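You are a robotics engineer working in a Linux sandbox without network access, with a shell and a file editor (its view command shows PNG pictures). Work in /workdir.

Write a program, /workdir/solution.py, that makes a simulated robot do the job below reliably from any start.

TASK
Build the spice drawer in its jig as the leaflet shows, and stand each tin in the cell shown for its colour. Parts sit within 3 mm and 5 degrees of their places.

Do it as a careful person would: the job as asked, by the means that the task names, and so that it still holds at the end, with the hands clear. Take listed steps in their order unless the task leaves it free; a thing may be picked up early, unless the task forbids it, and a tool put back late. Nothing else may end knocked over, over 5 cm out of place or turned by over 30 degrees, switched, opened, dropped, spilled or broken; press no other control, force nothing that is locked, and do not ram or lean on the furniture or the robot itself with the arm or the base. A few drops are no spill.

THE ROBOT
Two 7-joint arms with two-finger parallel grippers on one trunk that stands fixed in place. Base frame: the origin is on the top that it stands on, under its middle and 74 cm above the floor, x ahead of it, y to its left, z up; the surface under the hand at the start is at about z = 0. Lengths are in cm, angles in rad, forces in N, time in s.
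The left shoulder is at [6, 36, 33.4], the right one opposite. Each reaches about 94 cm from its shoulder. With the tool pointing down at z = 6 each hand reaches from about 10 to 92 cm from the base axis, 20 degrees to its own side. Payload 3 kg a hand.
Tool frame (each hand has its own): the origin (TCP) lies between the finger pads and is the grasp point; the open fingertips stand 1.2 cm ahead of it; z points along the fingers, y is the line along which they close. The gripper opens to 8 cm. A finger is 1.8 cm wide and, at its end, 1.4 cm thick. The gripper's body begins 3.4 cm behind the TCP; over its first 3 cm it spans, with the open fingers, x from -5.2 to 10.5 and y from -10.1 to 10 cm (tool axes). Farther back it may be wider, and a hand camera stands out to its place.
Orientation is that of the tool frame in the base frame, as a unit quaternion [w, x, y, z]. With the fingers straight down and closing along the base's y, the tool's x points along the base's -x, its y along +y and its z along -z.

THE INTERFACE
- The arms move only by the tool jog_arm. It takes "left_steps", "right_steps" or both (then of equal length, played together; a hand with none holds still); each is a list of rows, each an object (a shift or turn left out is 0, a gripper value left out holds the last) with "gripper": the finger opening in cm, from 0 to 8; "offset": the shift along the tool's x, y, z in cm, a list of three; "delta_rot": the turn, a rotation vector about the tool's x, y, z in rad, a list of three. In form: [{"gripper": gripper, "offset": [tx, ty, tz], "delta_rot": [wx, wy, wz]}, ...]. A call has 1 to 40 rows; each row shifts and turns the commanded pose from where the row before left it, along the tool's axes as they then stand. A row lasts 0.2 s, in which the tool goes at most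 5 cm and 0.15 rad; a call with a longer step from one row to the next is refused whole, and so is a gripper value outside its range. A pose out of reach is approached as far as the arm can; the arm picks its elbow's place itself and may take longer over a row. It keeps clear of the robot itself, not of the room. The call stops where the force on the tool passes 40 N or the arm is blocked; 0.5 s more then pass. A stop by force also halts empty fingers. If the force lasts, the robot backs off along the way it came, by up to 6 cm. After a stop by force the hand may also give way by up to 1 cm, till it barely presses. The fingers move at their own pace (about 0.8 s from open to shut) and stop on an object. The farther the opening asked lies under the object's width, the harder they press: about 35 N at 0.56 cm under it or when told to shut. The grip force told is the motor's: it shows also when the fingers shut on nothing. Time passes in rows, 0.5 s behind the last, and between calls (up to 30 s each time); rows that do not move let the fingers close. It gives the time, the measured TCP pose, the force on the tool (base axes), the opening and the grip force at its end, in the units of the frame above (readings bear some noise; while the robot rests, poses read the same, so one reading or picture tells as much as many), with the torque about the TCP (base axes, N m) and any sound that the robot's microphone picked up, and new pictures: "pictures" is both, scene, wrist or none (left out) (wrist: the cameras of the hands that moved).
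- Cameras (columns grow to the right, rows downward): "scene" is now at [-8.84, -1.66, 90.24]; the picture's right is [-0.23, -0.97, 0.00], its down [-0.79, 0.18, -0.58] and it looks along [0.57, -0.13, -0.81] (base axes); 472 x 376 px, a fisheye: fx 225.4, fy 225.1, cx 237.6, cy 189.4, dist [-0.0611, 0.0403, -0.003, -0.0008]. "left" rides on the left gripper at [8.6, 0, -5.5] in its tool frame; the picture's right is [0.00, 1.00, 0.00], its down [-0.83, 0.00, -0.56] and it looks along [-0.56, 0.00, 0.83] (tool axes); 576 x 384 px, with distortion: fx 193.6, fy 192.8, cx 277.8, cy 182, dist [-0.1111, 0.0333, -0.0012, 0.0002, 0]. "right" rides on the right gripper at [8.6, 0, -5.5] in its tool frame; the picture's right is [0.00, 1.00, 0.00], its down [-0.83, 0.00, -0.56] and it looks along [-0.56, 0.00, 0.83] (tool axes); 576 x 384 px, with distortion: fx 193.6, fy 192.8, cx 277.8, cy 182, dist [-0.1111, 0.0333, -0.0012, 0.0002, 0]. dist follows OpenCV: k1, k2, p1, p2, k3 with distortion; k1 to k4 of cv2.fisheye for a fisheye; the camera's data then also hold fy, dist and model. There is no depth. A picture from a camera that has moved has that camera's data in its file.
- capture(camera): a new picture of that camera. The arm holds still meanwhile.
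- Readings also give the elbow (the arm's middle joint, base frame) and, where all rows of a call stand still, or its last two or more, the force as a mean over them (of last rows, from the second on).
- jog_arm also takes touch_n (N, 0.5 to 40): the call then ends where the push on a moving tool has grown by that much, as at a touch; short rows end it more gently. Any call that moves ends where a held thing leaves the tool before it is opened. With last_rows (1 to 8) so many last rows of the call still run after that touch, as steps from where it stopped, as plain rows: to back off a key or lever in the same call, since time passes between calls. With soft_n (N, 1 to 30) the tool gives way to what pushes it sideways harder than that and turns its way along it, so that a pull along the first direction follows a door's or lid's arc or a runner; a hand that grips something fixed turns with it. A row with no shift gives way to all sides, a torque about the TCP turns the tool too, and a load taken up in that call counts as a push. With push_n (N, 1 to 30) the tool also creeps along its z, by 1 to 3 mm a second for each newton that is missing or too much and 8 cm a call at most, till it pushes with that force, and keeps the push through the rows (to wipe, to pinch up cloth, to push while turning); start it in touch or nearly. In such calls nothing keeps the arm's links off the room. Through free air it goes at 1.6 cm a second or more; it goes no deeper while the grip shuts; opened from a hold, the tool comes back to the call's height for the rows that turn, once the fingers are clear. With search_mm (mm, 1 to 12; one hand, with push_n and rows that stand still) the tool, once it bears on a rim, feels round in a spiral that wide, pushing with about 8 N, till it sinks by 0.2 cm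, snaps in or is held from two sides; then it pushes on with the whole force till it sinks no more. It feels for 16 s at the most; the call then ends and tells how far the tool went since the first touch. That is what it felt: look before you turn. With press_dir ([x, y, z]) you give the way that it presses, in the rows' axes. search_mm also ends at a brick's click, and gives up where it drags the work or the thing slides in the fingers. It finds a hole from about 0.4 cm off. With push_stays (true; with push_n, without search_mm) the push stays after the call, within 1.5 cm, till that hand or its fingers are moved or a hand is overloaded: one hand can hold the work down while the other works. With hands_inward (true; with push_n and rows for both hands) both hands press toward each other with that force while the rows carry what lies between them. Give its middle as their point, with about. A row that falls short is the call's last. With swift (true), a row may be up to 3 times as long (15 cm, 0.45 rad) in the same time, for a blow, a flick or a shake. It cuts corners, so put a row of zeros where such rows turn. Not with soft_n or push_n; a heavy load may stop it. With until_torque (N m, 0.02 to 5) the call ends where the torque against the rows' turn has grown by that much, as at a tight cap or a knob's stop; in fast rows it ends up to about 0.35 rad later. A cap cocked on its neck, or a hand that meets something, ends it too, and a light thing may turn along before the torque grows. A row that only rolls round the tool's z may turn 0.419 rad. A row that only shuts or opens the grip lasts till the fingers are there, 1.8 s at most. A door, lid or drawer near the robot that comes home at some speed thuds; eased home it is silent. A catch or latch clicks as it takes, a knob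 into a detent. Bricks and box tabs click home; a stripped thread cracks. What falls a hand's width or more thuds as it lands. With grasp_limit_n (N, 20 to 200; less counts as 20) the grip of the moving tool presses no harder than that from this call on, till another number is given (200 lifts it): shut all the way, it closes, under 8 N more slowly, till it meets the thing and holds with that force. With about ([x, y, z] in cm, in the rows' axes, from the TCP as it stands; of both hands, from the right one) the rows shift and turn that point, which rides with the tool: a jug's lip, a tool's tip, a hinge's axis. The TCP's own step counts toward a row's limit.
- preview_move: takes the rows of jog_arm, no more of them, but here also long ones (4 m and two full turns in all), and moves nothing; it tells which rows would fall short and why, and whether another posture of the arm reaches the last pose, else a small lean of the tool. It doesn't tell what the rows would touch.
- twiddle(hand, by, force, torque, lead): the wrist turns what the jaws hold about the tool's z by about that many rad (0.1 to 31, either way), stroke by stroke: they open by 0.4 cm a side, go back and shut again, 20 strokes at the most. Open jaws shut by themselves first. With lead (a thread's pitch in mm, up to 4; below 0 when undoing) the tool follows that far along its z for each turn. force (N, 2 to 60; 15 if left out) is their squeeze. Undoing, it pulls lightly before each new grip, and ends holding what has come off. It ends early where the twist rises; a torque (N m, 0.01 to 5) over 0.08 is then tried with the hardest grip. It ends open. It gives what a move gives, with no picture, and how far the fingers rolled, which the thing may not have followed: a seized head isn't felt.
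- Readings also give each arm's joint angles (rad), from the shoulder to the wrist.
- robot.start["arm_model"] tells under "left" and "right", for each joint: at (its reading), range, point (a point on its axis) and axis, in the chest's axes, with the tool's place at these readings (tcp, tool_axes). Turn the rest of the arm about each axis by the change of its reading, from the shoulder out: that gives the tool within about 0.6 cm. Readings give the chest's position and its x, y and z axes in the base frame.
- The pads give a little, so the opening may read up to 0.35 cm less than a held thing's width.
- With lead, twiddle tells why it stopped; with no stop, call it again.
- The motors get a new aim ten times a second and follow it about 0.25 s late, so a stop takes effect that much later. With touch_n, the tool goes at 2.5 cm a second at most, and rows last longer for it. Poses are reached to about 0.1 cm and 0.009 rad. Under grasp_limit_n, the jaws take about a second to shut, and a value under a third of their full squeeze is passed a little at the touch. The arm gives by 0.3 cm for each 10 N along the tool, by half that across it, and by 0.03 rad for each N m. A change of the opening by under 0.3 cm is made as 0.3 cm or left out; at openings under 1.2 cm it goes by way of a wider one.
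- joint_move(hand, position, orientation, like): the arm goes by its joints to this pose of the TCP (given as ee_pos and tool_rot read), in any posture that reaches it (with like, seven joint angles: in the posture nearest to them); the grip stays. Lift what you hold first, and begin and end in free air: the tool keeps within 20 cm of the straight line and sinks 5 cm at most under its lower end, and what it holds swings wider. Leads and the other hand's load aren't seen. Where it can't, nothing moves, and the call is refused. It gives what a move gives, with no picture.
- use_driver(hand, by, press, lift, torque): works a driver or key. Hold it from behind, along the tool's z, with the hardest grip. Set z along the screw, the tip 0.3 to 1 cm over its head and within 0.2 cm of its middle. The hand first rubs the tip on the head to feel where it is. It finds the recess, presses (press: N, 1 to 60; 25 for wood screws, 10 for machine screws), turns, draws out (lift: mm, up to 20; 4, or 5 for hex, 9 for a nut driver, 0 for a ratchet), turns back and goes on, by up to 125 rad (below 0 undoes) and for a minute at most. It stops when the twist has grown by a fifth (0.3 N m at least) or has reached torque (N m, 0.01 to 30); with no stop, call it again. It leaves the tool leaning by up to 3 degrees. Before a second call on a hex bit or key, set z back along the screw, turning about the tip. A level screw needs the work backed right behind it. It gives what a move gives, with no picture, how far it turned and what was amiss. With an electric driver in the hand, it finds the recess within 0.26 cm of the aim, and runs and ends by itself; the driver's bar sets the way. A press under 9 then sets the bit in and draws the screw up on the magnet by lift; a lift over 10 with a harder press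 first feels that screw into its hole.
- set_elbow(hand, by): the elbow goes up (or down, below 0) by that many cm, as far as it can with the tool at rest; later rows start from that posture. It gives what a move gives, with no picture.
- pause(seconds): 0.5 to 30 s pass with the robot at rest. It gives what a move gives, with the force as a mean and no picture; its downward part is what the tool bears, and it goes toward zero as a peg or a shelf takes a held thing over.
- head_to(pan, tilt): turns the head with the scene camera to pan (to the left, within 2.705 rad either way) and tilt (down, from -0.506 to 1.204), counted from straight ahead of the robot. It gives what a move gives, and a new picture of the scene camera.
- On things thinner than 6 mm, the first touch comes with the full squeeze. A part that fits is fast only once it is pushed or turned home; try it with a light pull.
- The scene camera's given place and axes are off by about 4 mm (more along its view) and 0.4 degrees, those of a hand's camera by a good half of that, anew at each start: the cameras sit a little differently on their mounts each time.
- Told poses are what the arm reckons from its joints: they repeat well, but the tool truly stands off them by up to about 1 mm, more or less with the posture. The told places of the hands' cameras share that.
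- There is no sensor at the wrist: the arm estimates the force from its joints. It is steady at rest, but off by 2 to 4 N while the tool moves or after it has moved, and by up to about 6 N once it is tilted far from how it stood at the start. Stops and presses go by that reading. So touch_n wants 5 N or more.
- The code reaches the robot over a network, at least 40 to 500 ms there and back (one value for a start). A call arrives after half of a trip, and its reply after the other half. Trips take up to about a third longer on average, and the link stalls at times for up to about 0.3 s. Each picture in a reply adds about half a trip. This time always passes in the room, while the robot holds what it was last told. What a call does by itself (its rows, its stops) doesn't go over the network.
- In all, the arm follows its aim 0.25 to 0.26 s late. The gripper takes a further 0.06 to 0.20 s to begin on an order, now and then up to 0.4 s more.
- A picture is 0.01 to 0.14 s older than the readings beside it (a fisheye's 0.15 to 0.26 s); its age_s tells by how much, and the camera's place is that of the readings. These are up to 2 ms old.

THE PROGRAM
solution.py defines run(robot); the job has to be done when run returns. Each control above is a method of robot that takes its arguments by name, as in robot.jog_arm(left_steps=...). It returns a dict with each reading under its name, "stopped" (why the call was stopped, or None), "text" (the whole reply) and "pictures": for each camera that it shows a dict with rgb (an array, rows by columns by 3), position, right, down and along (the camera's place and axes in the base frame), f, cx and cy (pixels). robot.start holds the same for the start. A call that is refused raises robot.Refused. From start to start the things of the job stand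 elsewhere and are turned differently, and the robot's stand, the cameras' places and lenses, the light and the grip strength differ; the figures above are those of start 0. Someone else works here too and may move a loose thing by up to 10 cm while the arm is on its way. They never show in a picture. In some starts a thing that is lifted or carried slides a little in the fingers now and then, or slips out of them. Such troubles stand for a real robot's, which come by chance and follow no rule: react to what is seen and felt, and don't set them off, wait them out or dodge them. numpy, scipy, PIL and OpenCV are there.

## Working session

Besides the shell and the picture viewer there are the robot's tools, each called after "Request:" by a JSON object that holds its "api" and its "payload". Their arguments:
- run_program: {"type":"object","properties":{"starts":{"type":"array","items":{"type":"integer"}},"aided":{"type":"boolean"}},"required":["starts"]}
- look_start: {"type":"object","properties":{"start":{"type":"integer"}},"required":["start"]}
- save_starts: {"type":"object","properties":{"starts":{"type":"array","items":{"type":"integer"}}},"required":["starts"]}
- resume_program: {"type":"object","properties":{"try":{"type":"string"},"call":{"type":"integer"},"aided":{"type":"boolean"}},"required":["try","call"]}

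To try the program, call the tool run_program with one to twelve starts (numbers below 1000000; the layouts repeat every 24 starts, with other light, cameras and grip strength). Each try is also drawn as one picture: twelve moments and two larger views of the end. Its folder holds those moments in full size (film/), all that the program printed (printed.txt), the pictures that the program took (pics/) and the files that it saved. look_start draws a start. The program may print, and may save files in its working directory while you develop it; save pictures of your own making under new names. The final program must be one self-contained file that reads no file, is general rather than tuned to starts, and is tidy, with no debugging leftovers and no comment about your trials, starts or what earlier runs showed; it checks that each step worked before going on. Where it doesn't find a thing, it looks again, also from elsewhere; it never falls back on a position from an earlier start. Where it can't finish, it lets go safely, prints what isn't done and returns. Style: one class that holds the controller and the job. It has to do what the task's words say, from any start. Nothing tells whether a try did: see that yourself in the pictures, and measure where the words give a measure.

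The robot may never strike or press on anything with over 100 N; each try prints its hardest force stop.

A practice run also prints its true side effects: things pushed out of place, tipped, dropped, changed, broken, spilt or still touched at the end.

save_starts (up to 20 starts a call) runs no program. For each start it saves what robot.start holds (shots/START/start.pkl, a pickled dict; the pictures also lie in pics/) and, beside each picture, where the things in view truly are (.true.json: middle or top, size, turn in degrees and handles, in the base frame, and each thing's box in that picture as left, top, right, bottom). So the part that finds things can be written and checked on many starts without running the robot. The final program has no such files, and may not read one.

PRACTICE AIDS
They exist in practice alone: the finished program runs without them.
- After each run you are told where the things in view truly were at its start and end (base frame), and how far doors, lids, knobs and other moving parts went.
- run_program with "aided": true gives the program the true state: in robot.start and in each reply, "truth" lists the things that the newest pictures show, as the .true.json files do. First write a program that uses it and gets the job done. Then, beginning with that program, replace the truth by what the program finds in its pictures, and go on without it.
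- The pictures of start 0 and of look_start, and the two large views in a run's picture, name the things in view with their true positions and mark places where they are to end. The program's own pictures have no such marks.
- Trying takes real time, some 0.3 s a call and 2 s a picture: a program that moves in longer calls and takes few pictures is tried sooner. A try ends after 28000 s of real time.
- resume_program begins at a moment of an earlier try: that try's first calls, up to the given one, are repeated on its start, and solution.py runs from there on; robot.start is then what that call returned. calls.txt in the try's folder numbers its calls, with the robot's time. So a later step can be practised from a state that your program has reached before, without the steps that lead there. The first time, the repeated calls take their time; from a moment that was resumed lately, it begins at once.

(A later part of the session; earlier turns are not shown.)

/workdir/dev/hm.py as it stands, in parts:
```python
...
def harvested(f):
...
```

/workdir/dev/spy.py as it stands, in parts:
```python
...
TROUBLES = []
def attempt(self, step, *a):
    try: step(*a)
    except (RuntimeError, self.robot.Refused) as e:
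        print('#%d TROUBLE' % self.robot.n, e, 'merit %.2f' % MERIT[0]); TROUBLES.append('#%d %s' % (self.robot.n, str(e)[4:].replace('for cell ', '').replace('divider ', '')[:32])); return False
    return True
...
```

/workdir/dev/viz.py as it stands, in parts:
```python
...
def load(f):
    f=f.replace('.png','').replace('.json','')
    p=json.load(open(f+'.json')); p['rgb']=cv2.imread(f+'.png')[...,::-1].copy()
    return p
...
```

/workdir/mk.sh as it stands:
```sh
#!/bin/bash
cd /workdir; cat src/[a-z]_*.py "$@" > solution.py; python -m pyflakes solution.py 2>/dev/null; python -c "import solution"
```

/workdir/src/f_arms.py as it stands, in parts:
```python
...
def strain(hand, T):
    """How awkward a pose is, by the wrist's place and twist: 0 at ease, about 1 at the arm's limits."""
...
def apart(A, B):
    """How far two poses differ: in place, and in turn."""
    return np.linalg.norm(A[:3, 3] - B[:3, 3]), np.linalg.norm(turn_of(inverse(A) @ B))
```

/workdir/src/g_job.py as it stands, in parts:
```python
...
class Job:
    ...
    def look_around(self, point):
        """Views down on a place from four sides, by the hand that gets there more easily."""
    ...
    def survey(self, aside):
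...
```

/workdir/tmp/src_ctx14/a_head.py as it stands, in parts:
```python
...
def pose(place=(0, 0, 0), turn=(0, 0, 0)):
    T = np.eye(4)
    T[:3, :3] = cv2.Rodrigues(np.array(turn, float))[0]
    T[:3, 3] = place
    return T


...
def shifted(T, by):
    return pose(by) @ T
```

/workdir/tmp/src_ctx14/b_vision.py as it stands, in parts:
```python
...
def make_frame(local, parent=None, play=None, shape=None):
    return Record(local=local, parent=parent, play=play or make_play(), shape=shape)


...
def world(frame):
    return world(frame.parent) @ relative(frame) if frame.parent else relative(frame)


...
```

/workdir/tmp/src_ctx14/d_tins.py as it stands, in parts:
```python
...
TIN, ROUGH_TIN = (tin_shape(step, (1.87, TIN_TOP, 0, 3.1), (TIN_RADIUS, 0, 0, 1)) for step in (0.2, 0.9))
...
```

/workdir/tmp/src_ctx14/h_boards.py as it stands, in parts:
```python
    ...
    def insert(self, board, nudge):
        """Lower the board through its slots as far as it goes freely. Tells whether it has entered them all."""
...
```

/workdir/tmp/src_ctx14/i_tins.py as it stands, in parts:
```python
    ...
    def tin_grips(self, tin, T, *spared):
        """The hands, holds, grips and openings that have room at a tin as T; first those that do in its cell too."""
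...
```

```bash
cd /workdir && cat > dev/looks.py <<'E'
def script(job):
    job.survey(0)
    near = sorted(job.tins, key=lambda t: world(t.frame)[0, 3])[:3]
    rng = np.random.default_rng(int(abs(job.now['left_ee_pos'][1]) * 100))
    for t in near:
        was = world(t.frame); a = rng.uniform(-1.6, 1.6)
        t.lost, t.frame = shifted(was, 8 * np.array([np.cos(a), np.sin(a), 0])), None
        n = job.robot.n
        ok = job.attempt(job.locate, t)
        TROUBLES.append('L %s %s calls %d' % (was[:2, 3].round(0), 'err %.2f up %.2f' % (apart(world(t.frame), was)[0], world(t.frame)[2, 2]) if ok else 'none', job.robot.n - n))
        t.frame = make_frame(was, shape=TIN)
    out = []
    for p in [(4, -22), (0, -11), (-2, -20), (12, 0), (4, 14), (2, 24), (16, -28), (18, -40), (5, -50), (68, -40), (45, -58), (25, 50), (52, 50), (55, 0), (70, -20), (20, 30)]:
        n = job.robot.n; V = []
        job.attempt(job.loosen_up)
        job.attempt(lambda: V.extend(job.look_around(np.r_[p, 0.])))
        out.append('%s:%d/%d' % (p, len(V), job.robot.n - n))
    TROUBLES.insert(0, ' '.join(out))
E
./mk.sh dev/spy.py dev/looks.py
```

```text
(no output)
```

Request:
{"api": "run_program", "payload": {"starts": [116,113,107], "aided": true}}

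```text
start 116: the program ran to its end; ended at 521 s after 319 calls; force stops 0; side effects: none; picture: runs/059_start116/film.png
truly, at the start (base frame, cm): drawer side middle [37.1, 28.5, 3.2], turned 0.0 degrees; drawer side middle [37.1, 32.2, 3.2], turned 0.0 degrees; drawer back middle [37.5, 35.9, 3.2], turned 0.0 degrees; long divider middle [37.5, 39.6, 2.4], turned 0.0 degrees; long divider middle [37.5, 43.3, 2.4], turned 0.0 degrees; short divider middle [29.0, 47.0, 2.4], turned 0.0 degrees; short divider middle [29.0, 50.7, 2.4], turned 0.0 degrees; short divider middle [45.9, 47.0, 2.4], turned 0.0 degrees; short divider middle [45.9, 50.7, 2.4], turned 0.0 degrees; paprika tin middle [9.6, -17.4, 3.5], turned 109.0 degrees; sage tin middle [37.0, -27.9, 3.5], turned -96.0 degrees; turmeric tin middle [27.3, -18.9, 3.5], turned -109.0 degrees; pepper tin middle [35.0, -16.2, 3.5], turned 92.0 degrees; mace tin middle [50.9, -25.0, 3.5], turned 64.0 degrees; juniper tin middle [42.7, -17.3, 3.5], turned 132.0 degrees; salt tin middle [17.6, -23.9, 3.5], turned -104.0 degrees
truly, at the end (base frame, cm): drawer side middle [37.1, 28.5, 3.2], turned 0.0 degrees; drawer side middle [37.1, 32.2, 3.2], turned 0.0 degrees; drawer back middle [37.5, 35.9, 3.2], turned 0.0 degrees; long divider middle [37.5, 39.6, 2.4], turned 0.0 degrees; long divider middle [37.5, 43.3, 2.4], turned 0.0 degrees; short divider middle [29.0, 47.0, 2.4], turned 0.0 degrees; short divider middle [29.0, 50.7, 2.4], turned 0.0 degrees; short divider middle [45.9, 47.0, 2.4], turned 0.0 degrees; short divider middle [45.9, 50.7, 2.4], turned 0.0 degrees; paprika tin middle [9.6, -17.4, 3.5], turned 109.0 degrees; sage tin middle [37.0, -27.9, 3.5], turned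 -96.0 degrees; turmeric tin middle [27.3, -18.9, 3.5], turned -109.0 degrees; pepper tin middle [35.0, -16.2, 3.5], turned 92.0 degrees; mace tin middle [50.9, -25.0, 3.5], turned 64.0 degrees; juniper tin middle [42.7, -17.3, 3.5], turned 132.0 degrees; salt tin middle [17.6, -23.9, 3.5], turned -104.0 degrees
END|0|0|cpu 65||(4, -22):4/13 (0, -11):4/13 (-2, -20):3/18 (12, 0):4/13 (4, 14):4/15 (2, 24):4/13 (16, -28):4/15 (18, -40):4/13 (5, -50):4/13 (68, -40):4/13 (45, -58):4/13 (25, 50):4/15 (52, 50):4/13 (55, 0):4/13 (70, -20):4/15 (20, 30):4/15|L [  9. -17.] err 0.11 up 1.00 calls 16|L [ 17. -24.] err 0.09 up 1.00 calls 13|L [ 22. -32.] err 0.14 up 1.00 calls 13

start 113: the program ran to its end; ended at 492 s after 317 calls; force stops 0; side effects: none; picture: runs/059_start113/film.png
truly, at the start (base frame, cm): drawer side middle [32.1, 18.5, 3.2], turned 0.0 degrees; drawer side middle [32.1, 22.2, 3.2], turned 0.0 degrees; drawer back middle [32.5, 25.9, 3.2], turned 0.0 degrees; long divider middle [32.5, 29.6, 2.4], turned 0.0 degrees; long divider middle [32.5, 33.3, 2.4], turned 0.0 degrees; short divider middle [24.0, 37.0, 2.4], turned 0.0 degrees; short divider middle [24.0, 40.7, 2.4], turned 0.0 degrees; short divider middle [40.9, 37.0, 2.4], turned 0.0 degrees; short divider middle [40.9, 40.7, 2.4], turned 0.0 degrees; paprika tin middle [0.3, -11.2, 3.5], turned -141.0 degrees; sage tin middle [22.8, -46.7, 3.5], turned 21.0 degrees; turmeric tin middle [11.3, -20.9, 3.5], turned -67.0 degrees; pepper tin middle [22.7, -28.5, 3.5], turned 65.0 degrees; mace tin middle [36.5, -28.6, 3.5], turned 117.0 degrees; juniper tin middle [52.1, -39.7, 3.5], turned -80.0 degrees; salt tin middle [40.3, -40.9, 3.5], turned 142.0 degrees
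truly, at the end (base frame, cm): drawer side middle [32.1, 18.5, 3.2], turned 0.0 degrees; drawer side middle [32.1, 22.2, 3.2], turned 0.0 degrees; drawer back middle [32.5, 25.9, 3.2], turned 0.0 degrees; long divider middle [32.5, 29.6, 2.4], turned 0.0 degrees; long divider middle [32.5, 33.3, 2.4], turned 0.0 degrees; short divider middle [24.0, 37.0, 2.4], turned 0.0 degrees; short divider middle [24.0, 40.7, 2.4], turned 0.0 degrees; short divider middle [40.9, 37.0, 2.4], turned 0.0 degrees; short divider middle [40.9, 40.7, 2.4], turned 0.0 degrees; paprika tin middle [0.3, -11.2, 3.5], turned -141.0 degrees; sage tin middle [22.8, -46.7, 3.5], turned 21.0 degrees; turmeric tin middle [11.3, -20.9, 3.5], turned -67.0 degrees; pepper tin middle [22.7, -28.5, 3.5], turned 65.0 degrees; mace tin middle [36.5, -28.6, 3.5], turned 117.0 degrees; juniper tin middle [52.1, -39.7, 3.5], turned -80.0 degrees; salt tin middle [40.3, -40.9, 3.5], turned 142.0 degrees
END|0|0|cpu 65||(4, -22):4/13 (0, -11):4/13 (-2, -20):3/16 (12, 0):4/13 (4, 14):4/15 (2, 24):4/13 (16, -28):4/16 (18, -40):4/13 (5, -50):4/13 (68, -40):4/13 (45, -58):4/13 (25, 50):4/15 (52, 50):4/13 (55, 0):4/15 (70, -20):4/13 (20, 30):4/15|L [  0. -11.] err 0.25 up 1.00 calls 15|L [ 11. -21.] err 0.07 up 1.00 calls 13|L [12.  9.] err 0.17 up 1.00 calls 13

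start 107: the program ran to its end; ended at 416 s after 319 calls; force stops 0; side effects: none; picture: runs/059_start107/film.png
truly, at the start (base frame, cm): drawer side middle [37.1, 38.5, 3.2], turned 0.0 degrees; drawer side middle [37.1, 42.2, 3.2], turned 0.0 degrees; drawer back middle [37.5, 45.9, 3.2], turned 0.0 degrees; long divider middle [37.5, 49.6, 2.4], turned 0.0 degrees; long divider middle [37.5, 53.3, 2.4], turned 0.0 degrees; short divider middle [29.0, 57.0, 2.4], turned 0.0 degrees; short divider middle [29.0, 60.7, 2.4], turned 0.0 degrees; short divider middle [45.9, 57.0, 2.4], turned 0.0 degrees; short divider middle [45.9, 60.7, 2.4], turned 0.0 degrees; paprika tin middle [12.4, 10.4, 3.5], turned 30.0 degrees; sage tin middle [48.4, -22.2, 3.5], turned -117.0 degrees; turmeric tin middle [13.0, -0.3, 3.5], turned -130.0 degrees; pepper tin middle [38.1, -9.9, 3.5], turned -150.0 degrees; mace tin middle [35.6, -17.9, 3.5], turned 109.0 degrees; juniper tin middle [42.3, -36.0, 3.5], turned -142.0 degrees; salt tin middle [26.4, -17.0, 3.5], turned -161.0 degrees
truly, at the end (base frame, cm): drawer side middle [37.1, 38.5, 3.2], turned 0.0 degrees; drawer side middle [37.1, 42.2, 3.2], turned 0.0 degrees; drawer back middle [37.5, 45.9, 3.2], turned 0.0 degrees; long divider middle [37.5, 49.6, 2.4], turned 0.0 degrees; long divider middle [37.5, 53.3, 2.4], turned 0.0 degrees; short divider middle [29.0, 57.0, 2.4], turned 0.0 degrees; short divider middle [29.0, 60.7, 2.4], turned 0.0 degrees; short divider middle [45.9, 57.0, 2.4], turned 0.0 degrees; short divider middle [45.9, 60.7, 2.4], turned 0.0 degrees; paprika tin middle [12.4, 10.4, 3.5], turned 30.0 degrees; sage tin middle [48.4, -22.2, 3.5], turned -117.0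 degrees; turmeric tin middle [13.0, -0.3, 3.5], turned -130.0 degrees; pepper tin middle [38.1, -9.9, 3.5], turned -150.0 degrees; mace tin middle [35.6, -17.9, 3.5], turned 109.0 degrees; juniper tin middle [42.3, -36.0, 3.5], turned -142.0 degrees; salt tin middle [26.4, -17.0, 3.5], turned -161.0 degrees
END|0|0|cpu 66||(4, -22):4/13 (0, -11):4/13 (-2, -20):3/18 (12, 0):4/13 (4, 14):4/16 (2, 24):4/13 (16, -28):4/15 (18, -40):4/13 (5, -50):4/13 (68, -40):4/13 (45, -58):4/13 (25, 50):4/15 (52, 50):4/13 (55, 0):4/13 (70, -20):4/15 (20, 30):4/15|L [12. 10.] err 0.08 up 1.00 calls 13|L [13. -0.] err 0.08 up 1.00 calls 13|L [ 20. -26.] err 0.10 up 1.00 calls 15
```

```bash
cd /workdir && export OMP_NUM_THREADS=1 OPENBLAS_NUM_THREADS=1 && cat > /tmp/t2.py <<'E'
import sys; sys.argv=['x','zzz']
exec(open('/workdir/dev/hm.py').read().split("if __name__")[0])
job,views,thing,point,T=harvested('/workdir/tmp/h/058_start116_362.pkl')
for t in job.tins: t.frame=None
P=set()
for f in glob.glob('/workdir/shots/*/pics/*scene*.true.json'):
    d=json.load(open(f)); d=d if isinstance(d,list) else d.get('things',d)
    for t in d:
        if 'tin' in t['name'] and t['centre'][0]<16: P.add(tuple(int(round(x)) for x in t['centre'][:2]))
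print(sorted(P))
ys=np.arange(30,-62,-3)
print('    ',*['%3d'%y for y in ys])
for x in np.arange(18,-10,-3):
    row=[]
    for y in ys:
        g=next(job.tin_grips(job.tins[0],pose((x,y,0))),None)
        row.append('  .' if g is None else '%s%2d'%(g[0].name[0],10*strain(g[0],g[2])))
    print('%4d'%x,*row,flush=True)
E
timeout 560 python /tmp/t2.py
```

```text
[(0, -11), (5, -23), (5, 13), (7, -13), (8, -14), (8, -11), (9, -9), (10, -17), (10, -11), (10, -10), (11, -21), (11, 14), (12, -2), (12, 10), (13, 0), (13, 9), (14, -1), (14, 0), (14, 5), (15, -23), (15, -18), (15, -3), (15, 5), (16, -26), (16, 20)]
      30  27  24  21  18  15  12   9   6   3   0  -3  -6  -9 -12 -15 -18 -21 -24 -27 -30 -33 -36 -39 -42 -45 -48 -51 -54 -57 -60
  18 r 4 l 3 l 1 r 2 l 2 r 2 r 3 r 2 r 0 r 0 r 0 r 0 r 2 l 2 r 1 l 2 r 1 l 2 r 1 r 3 r 4 l 5 l 5 r 0 r 4 r 3 r 1 r 0 r 1 r 0 r 1
  15 l 2 l 1 l 3 l 0 l 3 r 3 l 3 r 2 r 1 r 2 r 3 r 2 r 3 r 1 r 3 l 3 r 3 r 0 r 3 r 5 l 5 r 3 r 0 r 3 r 2 r 5 r 3 r 0 r 3 r 0 r 3
  12 r 7 l 2 l 0 l 2 r 2 l 1 r 2 r 2 r 2 r 0 r 0 r 0 r 1 l 2 l 2 r 1 l 2 r 2 r 4 l 5 r 0   .   .   . r 0 r 2 r 4 r 2 r 0 r 1 r 0
   9   . l 3 l 0 l 3 r 3 l 2 l 1 r 2 r 2 r 0 r 0 r 0 l 2 l 2 r 1 r 2 l 3 r 3 l 4 r 3   .   .   .   .   . r 3 r 0 r 3 r 0 r 2 r 0
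   6   . l 5 l 2 r 3 l 2 r 2 r 4 r 4 r 7   .   .   . r10 l 3 r 4 l 3 r 2 l 3 l 5 r 5   .   .   .   .   . r 0 r 1 r 3 r 0 r 2 r 0
   3   . r10 r 5 l 1 r 3 r 5 r 7 r 8 r11   .   .   . l11 l 8 r11 l 5 l 3 l 4 l 5 l10   .   .   .   .   . r 3 r 0 r 3 r 0 r 2 r 0
   0   . l 5 l 3 r 4 r 5 r 8 r 8 r 9   .   .   .   .   . l 9 r10 l 8 l 5 l 4 r 3 r 5   .   .   .   .   . r 4 r 5 r 3 r 0 r 2 r 0
  -3   . r10 r11 l 4 r 5 r10 r10 r 9   .   .   .   .   . l 9 r10 l10 l 5 r 4 l11 l10   .   .   .   .   . r 5 r 5 r 3 r 1 r 0 r 1
  -6   .   . r11 l 5 r10 r 9 r10 r11   .   .   .   .   .   . l10 l 9 l10 r 5 l11   .   .   .   .   . r 9 r 5 r 3 r 5 r 2 r 0 r 3
  -9   . r11 r 8 r10 r11 r10   .   .   .   .   .   .   .   .   . l10 l11 l10 l 8 l11   .   .   .   . r 9 r 4 r 5 r 2 r 4 r 2 r 1
```

```bash
cd /workdir && ./mk.sh && awk 'length>120{print FILENAME":"FNR": "length}' src/*.py | wc -l; awk 'length>125{print FILENAME":"FNR": "length}' src/*.py; cat src/c_kit.py src/d_tins.py src/e_leaflet.py; grep -n "error" src/*.py | head
```

```text
33
src/c_kit.py:48: 126
src/f_fallen.py:114: 130
src/h_boards.py:226: 127
src/h_boards.py:229: 126
src/i_tins.py:117: 128
src/i_tins.py:193: 126
src/i_tins.py:223: 130
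src/i_tins.py:228: 126

# ---------------------------------------------------------------- the kit
# The jig's frame lies on the table under the middle of the drawer front's inner face, x towards the back.
# A board's frame lies in the middle of its lower edge, x along it.

STRAIGHT_IN = [(0, -0.25, 0), (0, -1.25, 0)]
ONE_END_FIRST = [(-0.25, 0.05, 0.012), (-0.25, -0.35, 0.025), (0.12, -0.35, 0.025), (0.12, -0.75, 0), (0, -1.25, 0)]


def mirrored(*boxes):
    return list(boxes) + [(x0, x1, -y1, -y0, z0, z1) for x0, x1, y0, y1, z0, z1 in boxes]


def notches(places, y0, y1, z0, z1, half=0.35):
    return [(x - half, x + half, y0, y1, z0, z1) for x in places]


def divider_shape(half, slots, chamfered, mouth):
    """A divider whose top is chamfered to that distance on both sides of some places."""
    return make_shape([(-half, half, -0.3, 0.3, 0, 3.6)], slots + notches(chamfered, -0.3, 0.3, 3.45, 3.6, mouth),
                      vague=notches(np.add.outer(chamfered, (-mouth, mouth)).ravel(), -1, 1, 3.4, 3.5, 0.05))


def side_shape(inner):
    return make_shape([(-9.6, 10.4, -0.6, 0.6, 0, 5.2), (-10.4, -9.6, -0.3, 0.3, 0, 5.2)],
                      notches((-4.3, 1.7, 8), 0, 0.6 * inner, 0, 5.2),
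                      vague=[(7.4, 8.6, -1, 1, -1, 6), (-11, -9.61, -1, 1, -1, 6)])


def joined(a, b):
    return Record(lines=np.r_[a.lines, b.lines + a.lines.max() + 1],
                  **{key: np.r_[getattr(a, key), getattr(b, key)] for key in ('blocks', 'points', 'axes')})


def make_board(name, shape, racked, place, yaw=0.0, grip=0.0, entries=((6.0, 0),), way_in=STRAIGHT_IN, drop=0.0, twin=None):
    """A board with its places in rack and drawer, and how it is handled.

    grip: where along it the fingers go. entries: the heights of its foot at which it meets slots, each with a shift
    along it that keeps its shoulder free. way_in: its shifts along and down, and its tilts, from just over a slot on.
    drop: how far over the floor the hand must leave it to stay off the drawer's front. twin: an axis about which it
    may be turned round."""
    low, high = shape.blocks[:, :, 0].min(0), shape.blocks[:, :, 1].max(0)
    middle = pose((0, 0, high[2] / 2))
    twins = [pose()] + ([middle @ pose(turn=np.pi * np.array(twin)) @ inverse(middle)] if twin else [])
    return Record(name=name, shape=shape, half=high[0], thick=high[1] - low[1], height=high[2], twins=twins,
                  racked=pose((*racked, RACK_FLOOR)), seated=pose((*place, FLOOR), (0, 0, yaw)),
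                  grip=grip, entries=entries, way_in=way_in, drop=drop,
                  lane=None, marks=None, tries=0, balks=0, tried=[], frame=None, lost=None, steps=0, astray=False, done=False)


def make_boards():
    """The boards in the order of the leaflet."""
    side = dict(grip=-1.0, entries=((FRONT_TOP, 0.25), (3.7, -0.02)))
    across, short = dict(yaw=-np.pi / 2, way_in=ONE_END_FIRST), dict(grip=2.15, entries=((6.0, -0.1), (2.6, 0)))
    return [make_board('left side', LEFT_SIDE, (7.1, 21.5), (9.6, 15.3), **side),
            make_board('right side', RIGHT_SIDE, (7.1, 25.2), (9.6, -15.3), **side),
            make_board('back', BACK, (7.5, 28.9), (17.6, 0), twin=(0, 1, 0), **across),
            make_board('rear long divider', LONG, (7.5, 32.6), (11.3, 0), twin=(0, 0, 1), **across),
            make_board('front long divider', LONG, (7.5, 36.3), (5.3, 0), twin=(0, 0, 1), drop=1.3, **across)] + [
        make_board(f'short divider {k + 1}', SHORT, racked, (10.65, 6 * k - 9), **short)
        for k, racked in enumerate([(15.9, 40), (15.9, 43.7), (-1, 40), (-1, 43.7)])]


FLOOR, RACK_FLOOR, FRONT_TOP = 0.8, 0.6, 8.2
SLOTS = (-9, -3, 3, 9)
DRAWER = joined(make_shape([(0, 18.25, -15.9, 15.9, 0, FLOOR), (-1.6, 0, -17.5, 17.5, 0, FRONT_TOP)],
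                           mirrored((-0.83, 0, 14.95, 15.65, FLOOR, FRONT_TOP))),
                make_shape([(-2.07, -1.6, -17.5, 17.5, 0, FRONT_TOP)]))
RACK = make_shape([(-8.4, 23.2, y, y + 0.8, 0, 1.8) for k, half in enumerate([0.7] * 3 + [0.4] * 4)
                   for y in 21.5 + 3.7 * k + np.array([half, -half - 0.8])] + [(-8.4, 23.2, 20, 44.9, 0, RACK_FLOOR)],
                  vague=[(-9, 24, 19, 46, -1, 1.7)], spacing=0.7)
FITTINGS = make_shape([(-5.5, -2.07, -2, 2, 2, 6)] + mirrored((18.1, 21.5, 13.6, 17.2, 0, 3.6)), spacing=50)
FRONT = make_shape([(-1.62, 0.02, -17.52, 17.52, FLOOR, FRONT_TOP + 0.02)], spacing=50)
FULL_DRAWER = make_shape([(-2, 18, -16, 16, 0, 7.8)], spacing=50)
MAST = [(-4.5, 4.5, -2, 2, 0, 7), (-2, 2, -4.5, 4.5, 0, 7), (-3.5, 3.5, -3.5, 3.5, 0, 7), (-7, 7, -3, 3, 7, 10.5)]
TRUNK = make_shape(MAST + [(-5, 2, -2, 2, 10, 22)] + mirrored((-1, 13, 29, 43, 0, 22)), spacing=50)
LEFT_SIDE, RIGHT_SIDE = side_shape(-1), side_shape(1)
BACK = make_shape([(-14.7, 14.7, -0.6, 0.6, 0, 5.2), (-15.25, 15.25, -0.3, 0.3, 0, 5.2)],
                  notches(SLOTS, -0.6, -0.05, 0, 5.2),
                  vague=[(14.6, 16, -1, 1, -1, 6), (-16, -14.6, -1, 1, -1, 6)])
LONG = divider_shape(15.23, notches(SLOTS, -0.3, 0.3, 1.77, 3.6), SLOTS, 0.5)
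SHORT = divider_shape(6.7, notches((-5.35, 0.65), -0.3, 0.3, 0, 1.83), (-6.7, 6.7), 0.15)


def gripper_shape(opening):
    """What of the hand shows in its own camera, a little enlarged, in the tool's frame."""
    half = opening / 2
    return make_shape([(-3.4, 3.4, -10.2, 10.2, -9, -3.3)] + mirrored(
        (-1.1, 1.1, half - 0.02, half + 1.6, -1.2, 1.4), (-1.25, 1.25, half + 0.2, half + 2.3, -2.2, -1.2),
        (-1.25, 1.25, half + 0.2, half + 2.9, -3.3, -2.2)), spacing=50)


def colour_steps(view, points):
    """The colour steps along rows of points in the tool's frame, each scaled to under 1."""
    image = np.log(cv2.GaussianBlur(view.rgb, (0, 0), 0.8) + 12)
    steps = 30 * np.diff(sample(image, project(view, carry(world(view.tool), points))), axis=-2)
    return steps / (np.linalg.norm(steps, axis=-1, keepdims=True) + 1)


def top_marks(board, view):
    """How the top of a held board shows in the hand's camera, along two rows."""
    ends = carry(relative(board.frame), grid((-board.half - 0.15, board.half + 0.15), [0], [board.height]))
    eye, top = relative(view.camera)[:3, 3], ends[:, 2].mean()
    xs = eye[0] - (top - eye[2]) * np.tan(np.arange(-0.15, 1.27, 0.005))
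    xs = xs[(xs > ends[:, 0].min()) & (xs < ends[:, 0].max())]
    points = np.array([grid(xs, [side * board.thick], [top]) for side in (-0.3, 0.3)])
    return Record(points=points, steps=colour_steps(view, points), slid=0.0)


def slip_of(marks, view):
    """How a board has moved in the fingers since its marks were noted: along, down, and in tilt.

    What shows behind a notch changes, so a step may have turned round. A board seldom moves up."""
    slips = grid(span(0.5, 0.05), span(0.7, 0.1) + 0.4, span(0.24, 0.01))
    x, y, z = np.moveaxis(marks.points, -1, 0)
    scores = 0.4 * slips[:, 1].clip(None, 0) - 0.03 * np.log1p(((slips / (0.1, 0.05, 0.02)) ** 2).sum(1))
    for part in np.array_split(np.arange(len(slips)), 20):
        along, down, tilt = slips[part].T[:, :, None, None]
        c, s = np.cos(tilt), np.sin(tilt)
        steps = colour_steps(view, np.stack([along + c * x + s * z, y + 0 * c, down + c * z - s * x], -1))
        likeness = (steps * marks.steps).sum(-1)
        scores[part] += np.maximum(likeness, -0.3 * likeness).sum((1, 2)) / (marks.steps ** 2).sum()
    return slips[scores.argmax()]

# ---------------------------------------------------------------- tins

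TIN_TOP, TIN_RADIUS, CAP_RADIUS = 6.9, 2.3, 1.9


def ring(radius, z, angles):
    return np.c_[radius * np.cos(angles), radius * np.sin(angles), np.full(len(angles), z)]


def tin_shape(step, *arcs):
    """The edges that a tin shows to an eye in the direction of its x: its outline, and arcs (radius, height, middle,
    half angle) of its rims."""
    points, axes = [], []
    for radius, z, middle, half in arcs:
        for angles in np.array_split(middle + span(half, step / radius), round(half * 1.3)):
            points.append(ring(radius, z, angles))
            axes.append(ring(1, 0, angles + np.pi / 2))
    for radius, z, half in ((TIN_RADIUS, 2.5, 1.9), (CAP_RADIUS, 6.05, 0.5)):
        for y in (-radius, radius):
            points.append(grid([0], [y], z + span(half, step)))
            axes.append(np.tile([0, 0, 1.0], (len(points[-1]), 1)))
    blocks = [[(-r * a, r * a), (-r * b, r * b), (0.05, top)] for r, top in ((TIN_RADIUS, 4.7), (CAP_RADIUS, 6.85))
              for a, b in ((0.88, 0.35), (0.35, 0.88), (0.67, 0.67))]
    lines = np.repeat(np.arange(len(points)), [len(p) for p in points])
    return Record(points=np.concatenate(points), axes=np.concatenate(axes), lines=lines, blocks=np.array(blocks))


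TIN, ROUGH_TIN = (tin_shape(step, (1.87, TIN_TOP, 0, 3.1), (TIN_RADIUS, 0, 0, 1)) for step in (0.2, 0.9))
NEAR_TIN = tin_shape(0.2, (1.87, 6.8, np.pi, 2))
FALLEN_TIN = tin_shape(0.2, (1.85, 6.85, 0, 3.1), (2.25, 0.05, 0, 3.1))
TIN_SURFACE = np.concatenate([ring(radius, z, span(3, 0.3)) for radius, z in (
    (1, 0), (TIN_RADIUS, 0), (TIN_RADIUS, 1.2), (TIN_RADIUS, 2.4), (TIN_RADIUS, 3.6), (TIN_RADIUS, 4.8),
    (CAP_RADIUS, 6), (CAP_RADIUS, TIN_TOP), (0.8, TIN_TOP))])


def make_tin(name, cell):
    """A tin with its cell, its colours as seen so far, and the grips that were tried on it where it stands."""
    return Record(name=name, shape=TIN, height=TIN_TOP, cell=cell, colours=np.zeros((0, 3)), hold=None, tried=[],
                  frame=None, lost=None, steps=0, done=False)


def stands(T):
    return T[2, 2] > 0.99


def tidied(T):
    """A tin's measured pose with its y level, and set upright and on the table or the drawer's floor if it nearly is."""
    x, y, z = T[:3, 2]
    if stands(T):
        foot = carry(T, (0, 0, TIN_TOP / 2)) - (0, 0, TIN_TOP / 2)
        return pose((*foot[:2], next((level for level in (0, FLOOR) if abs(foot[2] - level) < 0.4), foot[2])))
    return pose(T[:3, 3], (0, 0, np.arctan2(y, x))) @ pose(turn=(0, np.arccos(z) if z > -0.99 else np.pi, 0))


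def facing(view, tin, shape=TIN):
    """The tin as a body for this view."""
    x, y, _ = carry(inverse(world(tin)), eye_of(view))
    return make_frame(pose(turn=(0, 0, np.arctan2(y, x))), tin, shape=shape)


def turned_to(eye, feet, vectors):
    """Vectors of the tin's shape, turned as the eye sees them on a tin at each of these feet."""
    way = eye[:2] - feet[:, :2]
    c, s = (way / np.linalg.norm(way, axis=1, keepdims=True).clip(1e-6)).T[:, :, None]
    x, y, z = vectors.T
    return np.stack([c * x - s * y, s * x + c * y, z + 0 * c], -1)


def tin_scores(view, feet):
    """How well a tin standing at each foot point would suit the picture; nan where its cap is out of sight."""
    eye, slopes = eye_of(view), slopes_of(view, 1.0)
    seen = np.flatnonzero(np.all([sees(view, feet + p) for p in ring(2, TIN_TOP, np.arange(4) * np.pi / 2)], 0))
    scores = np.full(len(feet), np.nan)
    rim = ROUGH_TIN.points[:, 2] == TIN_TOP
    for part in np.array_split(seen, 1 + len(seen) // 8000):
        points = turned_to(eye, feet[part], ROUGH_TIN.points) + feet[part, None]
        shown = support(view, points, turned_to(eye, feet[part], ROUGH_TIN.axes), slopes)
        slant = (np.linalg.norm(eye[:2] - feet[part, :2], axis=1) / (eye[2] - 3) * 1.5).clip(0, 1) / 2
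        scores[part] = shown[:, rim].mean(1) * (1 - slant) + shown[:, ~rim].mean(1) * slant
    return scores


def tin_map(views, xs, ys):
    """A grid of foot points, and how well a tin at each would suit all these views."""
    feet = grid(xs, ys, [0])
    scores = np.array([tin_scores(view, feet) for view in views]).reshape(len(views), len(xs), len(ys))
    seen = ~np.isnan(scores)
    scores = maximum_filter(np.nan_to_num(scores), (1, 3, 3))
    return feet, cv2.GaussianBlur(((scores * seen).sum(0) + 0.15) / (seen.sum(0) + 1), (0, 0), 0.7).ravel()


def peaks(feet, scores, count):
    """The best few foot points, no two closer than tins can stand, with their scores."""
    scores, found = scores.copy(), []
    for _ in range(count):
        found.append((feet[scores.argmax()], scores.max()))
        scores[np.linalg.norm(feet - found[-1][0], axis=1) < 4.4] = -1
    return found


def colours_on(view, tin, heights):
    """The colours that show on a tin's cap, and at these heights on its side."""
    angles = span(0.8, 0.1)
    points = carry(world(facing(view, tin)), np.concatenate(
        [ring(TIN_RADIUS + 0.05, z, angles) for z in heights] + [ring(CAP_RADIUS + 0.05, 6.1, angles)]))
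    return sample(view.rgb, project(view, points[sees(view, points)]))


def tin_colour(view, tin):
    """The median colour of the unlabelled bands of a tin's side, or nan where too little of them shows."""
    colours = colours_on(view, tin, (0.6, 3.9, 4.2))
    return np.median(colours, 0) if len(colours) > 25 else np.full(3, np.nan)


def note_colours(view, tin):
    points = carry(world(tin.frame), ring(1.4, TIN_TOP, span(3, 0.2)))
    tin.colours = np.r_[tin.colours, colours_on(view, tin.frame, (0.6, 1.4, 2.2, 3, 3.8, 4.3)),
                        sample(view.rgb, project(view, points[sees(view, points)]))]


# ---------------------------------------------------------------- the leaflet
# It leans back behind the jig. Its last panel shows the drawer from above, a coloured disc in each cell.

PAGE = make_shape([(0, 0.2, -21.1, 21.1, 0.35, 30.9)], spacing=0.5)
PAGE_LEAN = 0.52
PANEL = np.array([0, -10.1, 5.2])
CELLS = [(x, y) for x in (14.3, 8.3) for y in (12, 6, 0, -6, -12)]


def disc_colours(view, page):
    """The colour that the panel shows in each cell, sampled where the grid of discs is most colourful."""
    discs = PANEL + [(0, 0.273 * y, 0.28 * (x - 8.4)) for x, y in CELLS]
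    spots = grid([0], span(0.9, 0.06), span(1.1, 0.06))[:, None, None] + discs[:, None] + ring(0.3, 0, range(6))[:, ::-1]
    colours = sample(view.rgb, project(view, carry(world(page), spots))).mean(2)
    logs = np.log(colours + 12)
    return colours[(logs - logs.mean(2, keepdims=True)).var(1).sum(1).argmax()]


def tints(colours):
    """From the colours of some things in some views (nan if unseen): their tints, free of each view's cast."""
    logs = np.log(np.array(colours, float) + 12)
    casts = np.zeros((len(logs), 1, 3))
    for _ in range(10):
        own = np.nanmean(logs - casts, 0)
        casts = np.nanmean(logs - own, 1, keepdims=True)
    own -= own.mean(0)
    light = own.mean(1, keepdims=True)
    return np.c_[(own - light) / (np.std(own - light) + 0.01), 0.5 * light / (np.std(light) + 0.1)]
src/b_vision.py:283:        play.error = spread[slots[id(play)]]
src/g_job.py:277:    def look(self, hand, error=ARM_JITTER):
src/g_job.py:279:        tool = make_frame(told_pose(picture) @ inverse(hand.told), play=make_play(error),
```

```bash
cd /workdir && grep -ln "\.error" dev/*.py; awk 'length>120{print FILENAME":"FNR":"$0}' src/*.py | sed 's|src/||'
```

```text
dev/f1.py
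dev/f2.py
dev/h3.py
c_kit.py:35:def make_board(name, shape, racked, place, yaw=0.0, grip=0.0, entries=((6.0, 0),), way_in=STRAIGHT_IN, drop=0.0, twin=None):
c_kit.py:48:                  lane=None, marks=None, tries=0, balks=0, tried=[], frame=None, lost=None, steps=0, astray=False, done=False)
d_tins.py:48:    """A tin's measured pose with its y level, and set upright and on the table or the drawer's floor if it nearly is."""
e_leaflet.py:15:    spots = grid([0], span(0.9, 0.06), span(1.1, 0.06))[:, None, None] + discs[:, None] + ring(0.3, 0, range(6))[:, ::-1]
f_arms.py:15:    return Record(name=name, side=1 if name == 'left' else -1, load=None, parked=False, rolled=False, stuck=False, trail=[],
f_arms.py:110:        if margin > 0 and all(clearance(cloud, room, T) > gap for part, gap in ((down, 0), (across, margin)) for T in part):
f_arms.py:115:    """Free poses in which a hand's camera looks down on a point from about that side, each with its cost; the best first."""
f_arms.py:119:        T = from_polar(hand, radius + out + farther, bearing + (across + aside) / radius, 21 + up, -across / 40, pitch + tip)
f_fallen.py:22:    return Record(eye=eye, corner=points[0, :2], tops=maximum_filter(tops.reshape(size), 3, mode='constant', cval=eye[2]),
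f_fallen.py:114:    return lambda p: full[tuple(np.moveaxis(((p - points[0]) / step + 0.5).astype(int).clip(0, np.array(full.shape) - 1), -1, 0))]
f_fallen.py:166:        body = make_frame(middle_of(board) @ pose(turn=(roll, 0, 0)) @ inverse(middle_of(board)), handle, shape=board.shape)
f_fallen.py:191:    whole, ends = (make_frame(inverse(middle_of(board)), middle, shape=s) for s in (board.shape, crosswise(board.shape)))
f_fallen.py:216:        own = np.concatenate([shades(thing.colours) * (k, k, 1) + (0, 0, d) for k in (0.85, 1, 1.15) for d in (-1, 0, 1)])
f_grips.py:68:            yield Record(before=seat @ pose(turn=(twist, 0, 0)) @ tool, after=seat @ tool, width=width, from_top=not side,
f_grips.py:100:        return np.sum((np.hypot(x, y) < np.where(z < 4.8, TIN_RADIUS, CAP_RADIUS) - 0.3) & (z > 0.2) & (z < TIN_TOP - 0.2))
f_grips.py:137:        yield from pushes(np.sign(T[2, 2]) * T[:3, 2] * (1, 1, 0) / np.linalg.norm(T[:2, 2]), 1.5, (0, 2.5, -2.5, 5, -5))
g_job.py:82:            room = np.r_[room, [bounds(carry(relative(hand.load.frame), grid(xs, ys, zs))) for xs in zip(cuts, cuts[1:])]]
g_job.py:93:                if each.load and (self.width(each) < 0.3 or each is hand and 'left the tool' in str(self.now['stopped'])):
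g_job.py:298:            options = (self.way_to(hand, goal, 21, 2) for _, goal in islice(viewpoints(hand, point, side, cloud), 0, 30, 5))
g_job.py:317:            if tin.frame and not (tin.done or self.holder(tin)) and np.linalg.norm(world(tin.frame)[:2, 3] - point) < 16:
g_job.py:364:        views = [make_view(picture, make_frame(told_pose(picture), play=make_play((0.4, 0.4, 0.5, 0.005, 0.005, 0.005))))]
g_job.py:368:            views += [self.look_from(hand, downward((x - abs(aside) / 3, y + aside, 33), 0, -0.44), 33) for x, y in places]
h_boards.py:23:            search([view], view.bodies[0], grid(span(reach, 0.05), [0], [0], [0], [0], [0]), 1.0, board.frame, reach / 3)
h_boards.py:226:        end = make_frame(self.pose_of(board) @ pose(end_hold(board)[:3, 3]), play=make_play((0.3, 0.2, 0.3, 0.02, 0.03, 0.01)))
h_boards.py:229:        search(views, body, grid(span(0.6, 0.2), span(0.3, 0.15), span(0.9, 0.15), [0], span(0.2, 0.01) - 0.1, [0]), 1.3, end)
h_boards.py:252:            if self.move(hand, shifted(over, (0, 0, -1)), step=0.2, touch_n=10) and self.tool(hand)[2, 3] > over[2, 3] + 0.5:
i_tins.py:16:        plans += [(most, room, holds, False) for most, kinds in product((0.6, 1.15), ((PASS_HOLDS, CAP_HOLDS), (LAY_HOLDS,)))
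i_tins.py:35:        for stroke in sorted(tin_strokes(world(tin.frame), cloud), key=lambda s: not any(self.tin_grips(tin, s.result))):
i_tins.py:84:        """Correct a grip by how the tin shows under the hand. A tin that lies on the table is followed while it rolls."""
i_tins.py:117:            return islice((T for T in poses if tin.hold.stands or not choosy or self.lies_handy(T @ tin.frame.local, cloud)), 3)
i_tins.py:193:        frames = [make_frame(pose(self.cell_of(tin)), play=make_play((0.3, 0.3, 0, 0, 0, 0)), shape=TIN) for tin in self.tins]
i_tins.py:223:        while thing := next(iter([t for t in things if self.holder(t) or not t.frame] + [t for t in things if not t.done]), None):
i_tins.py:228:            self.attempt(self.locate if not thing.frame else self.move_tin if thing.shape is TIN else self.mount_board, thing)
```

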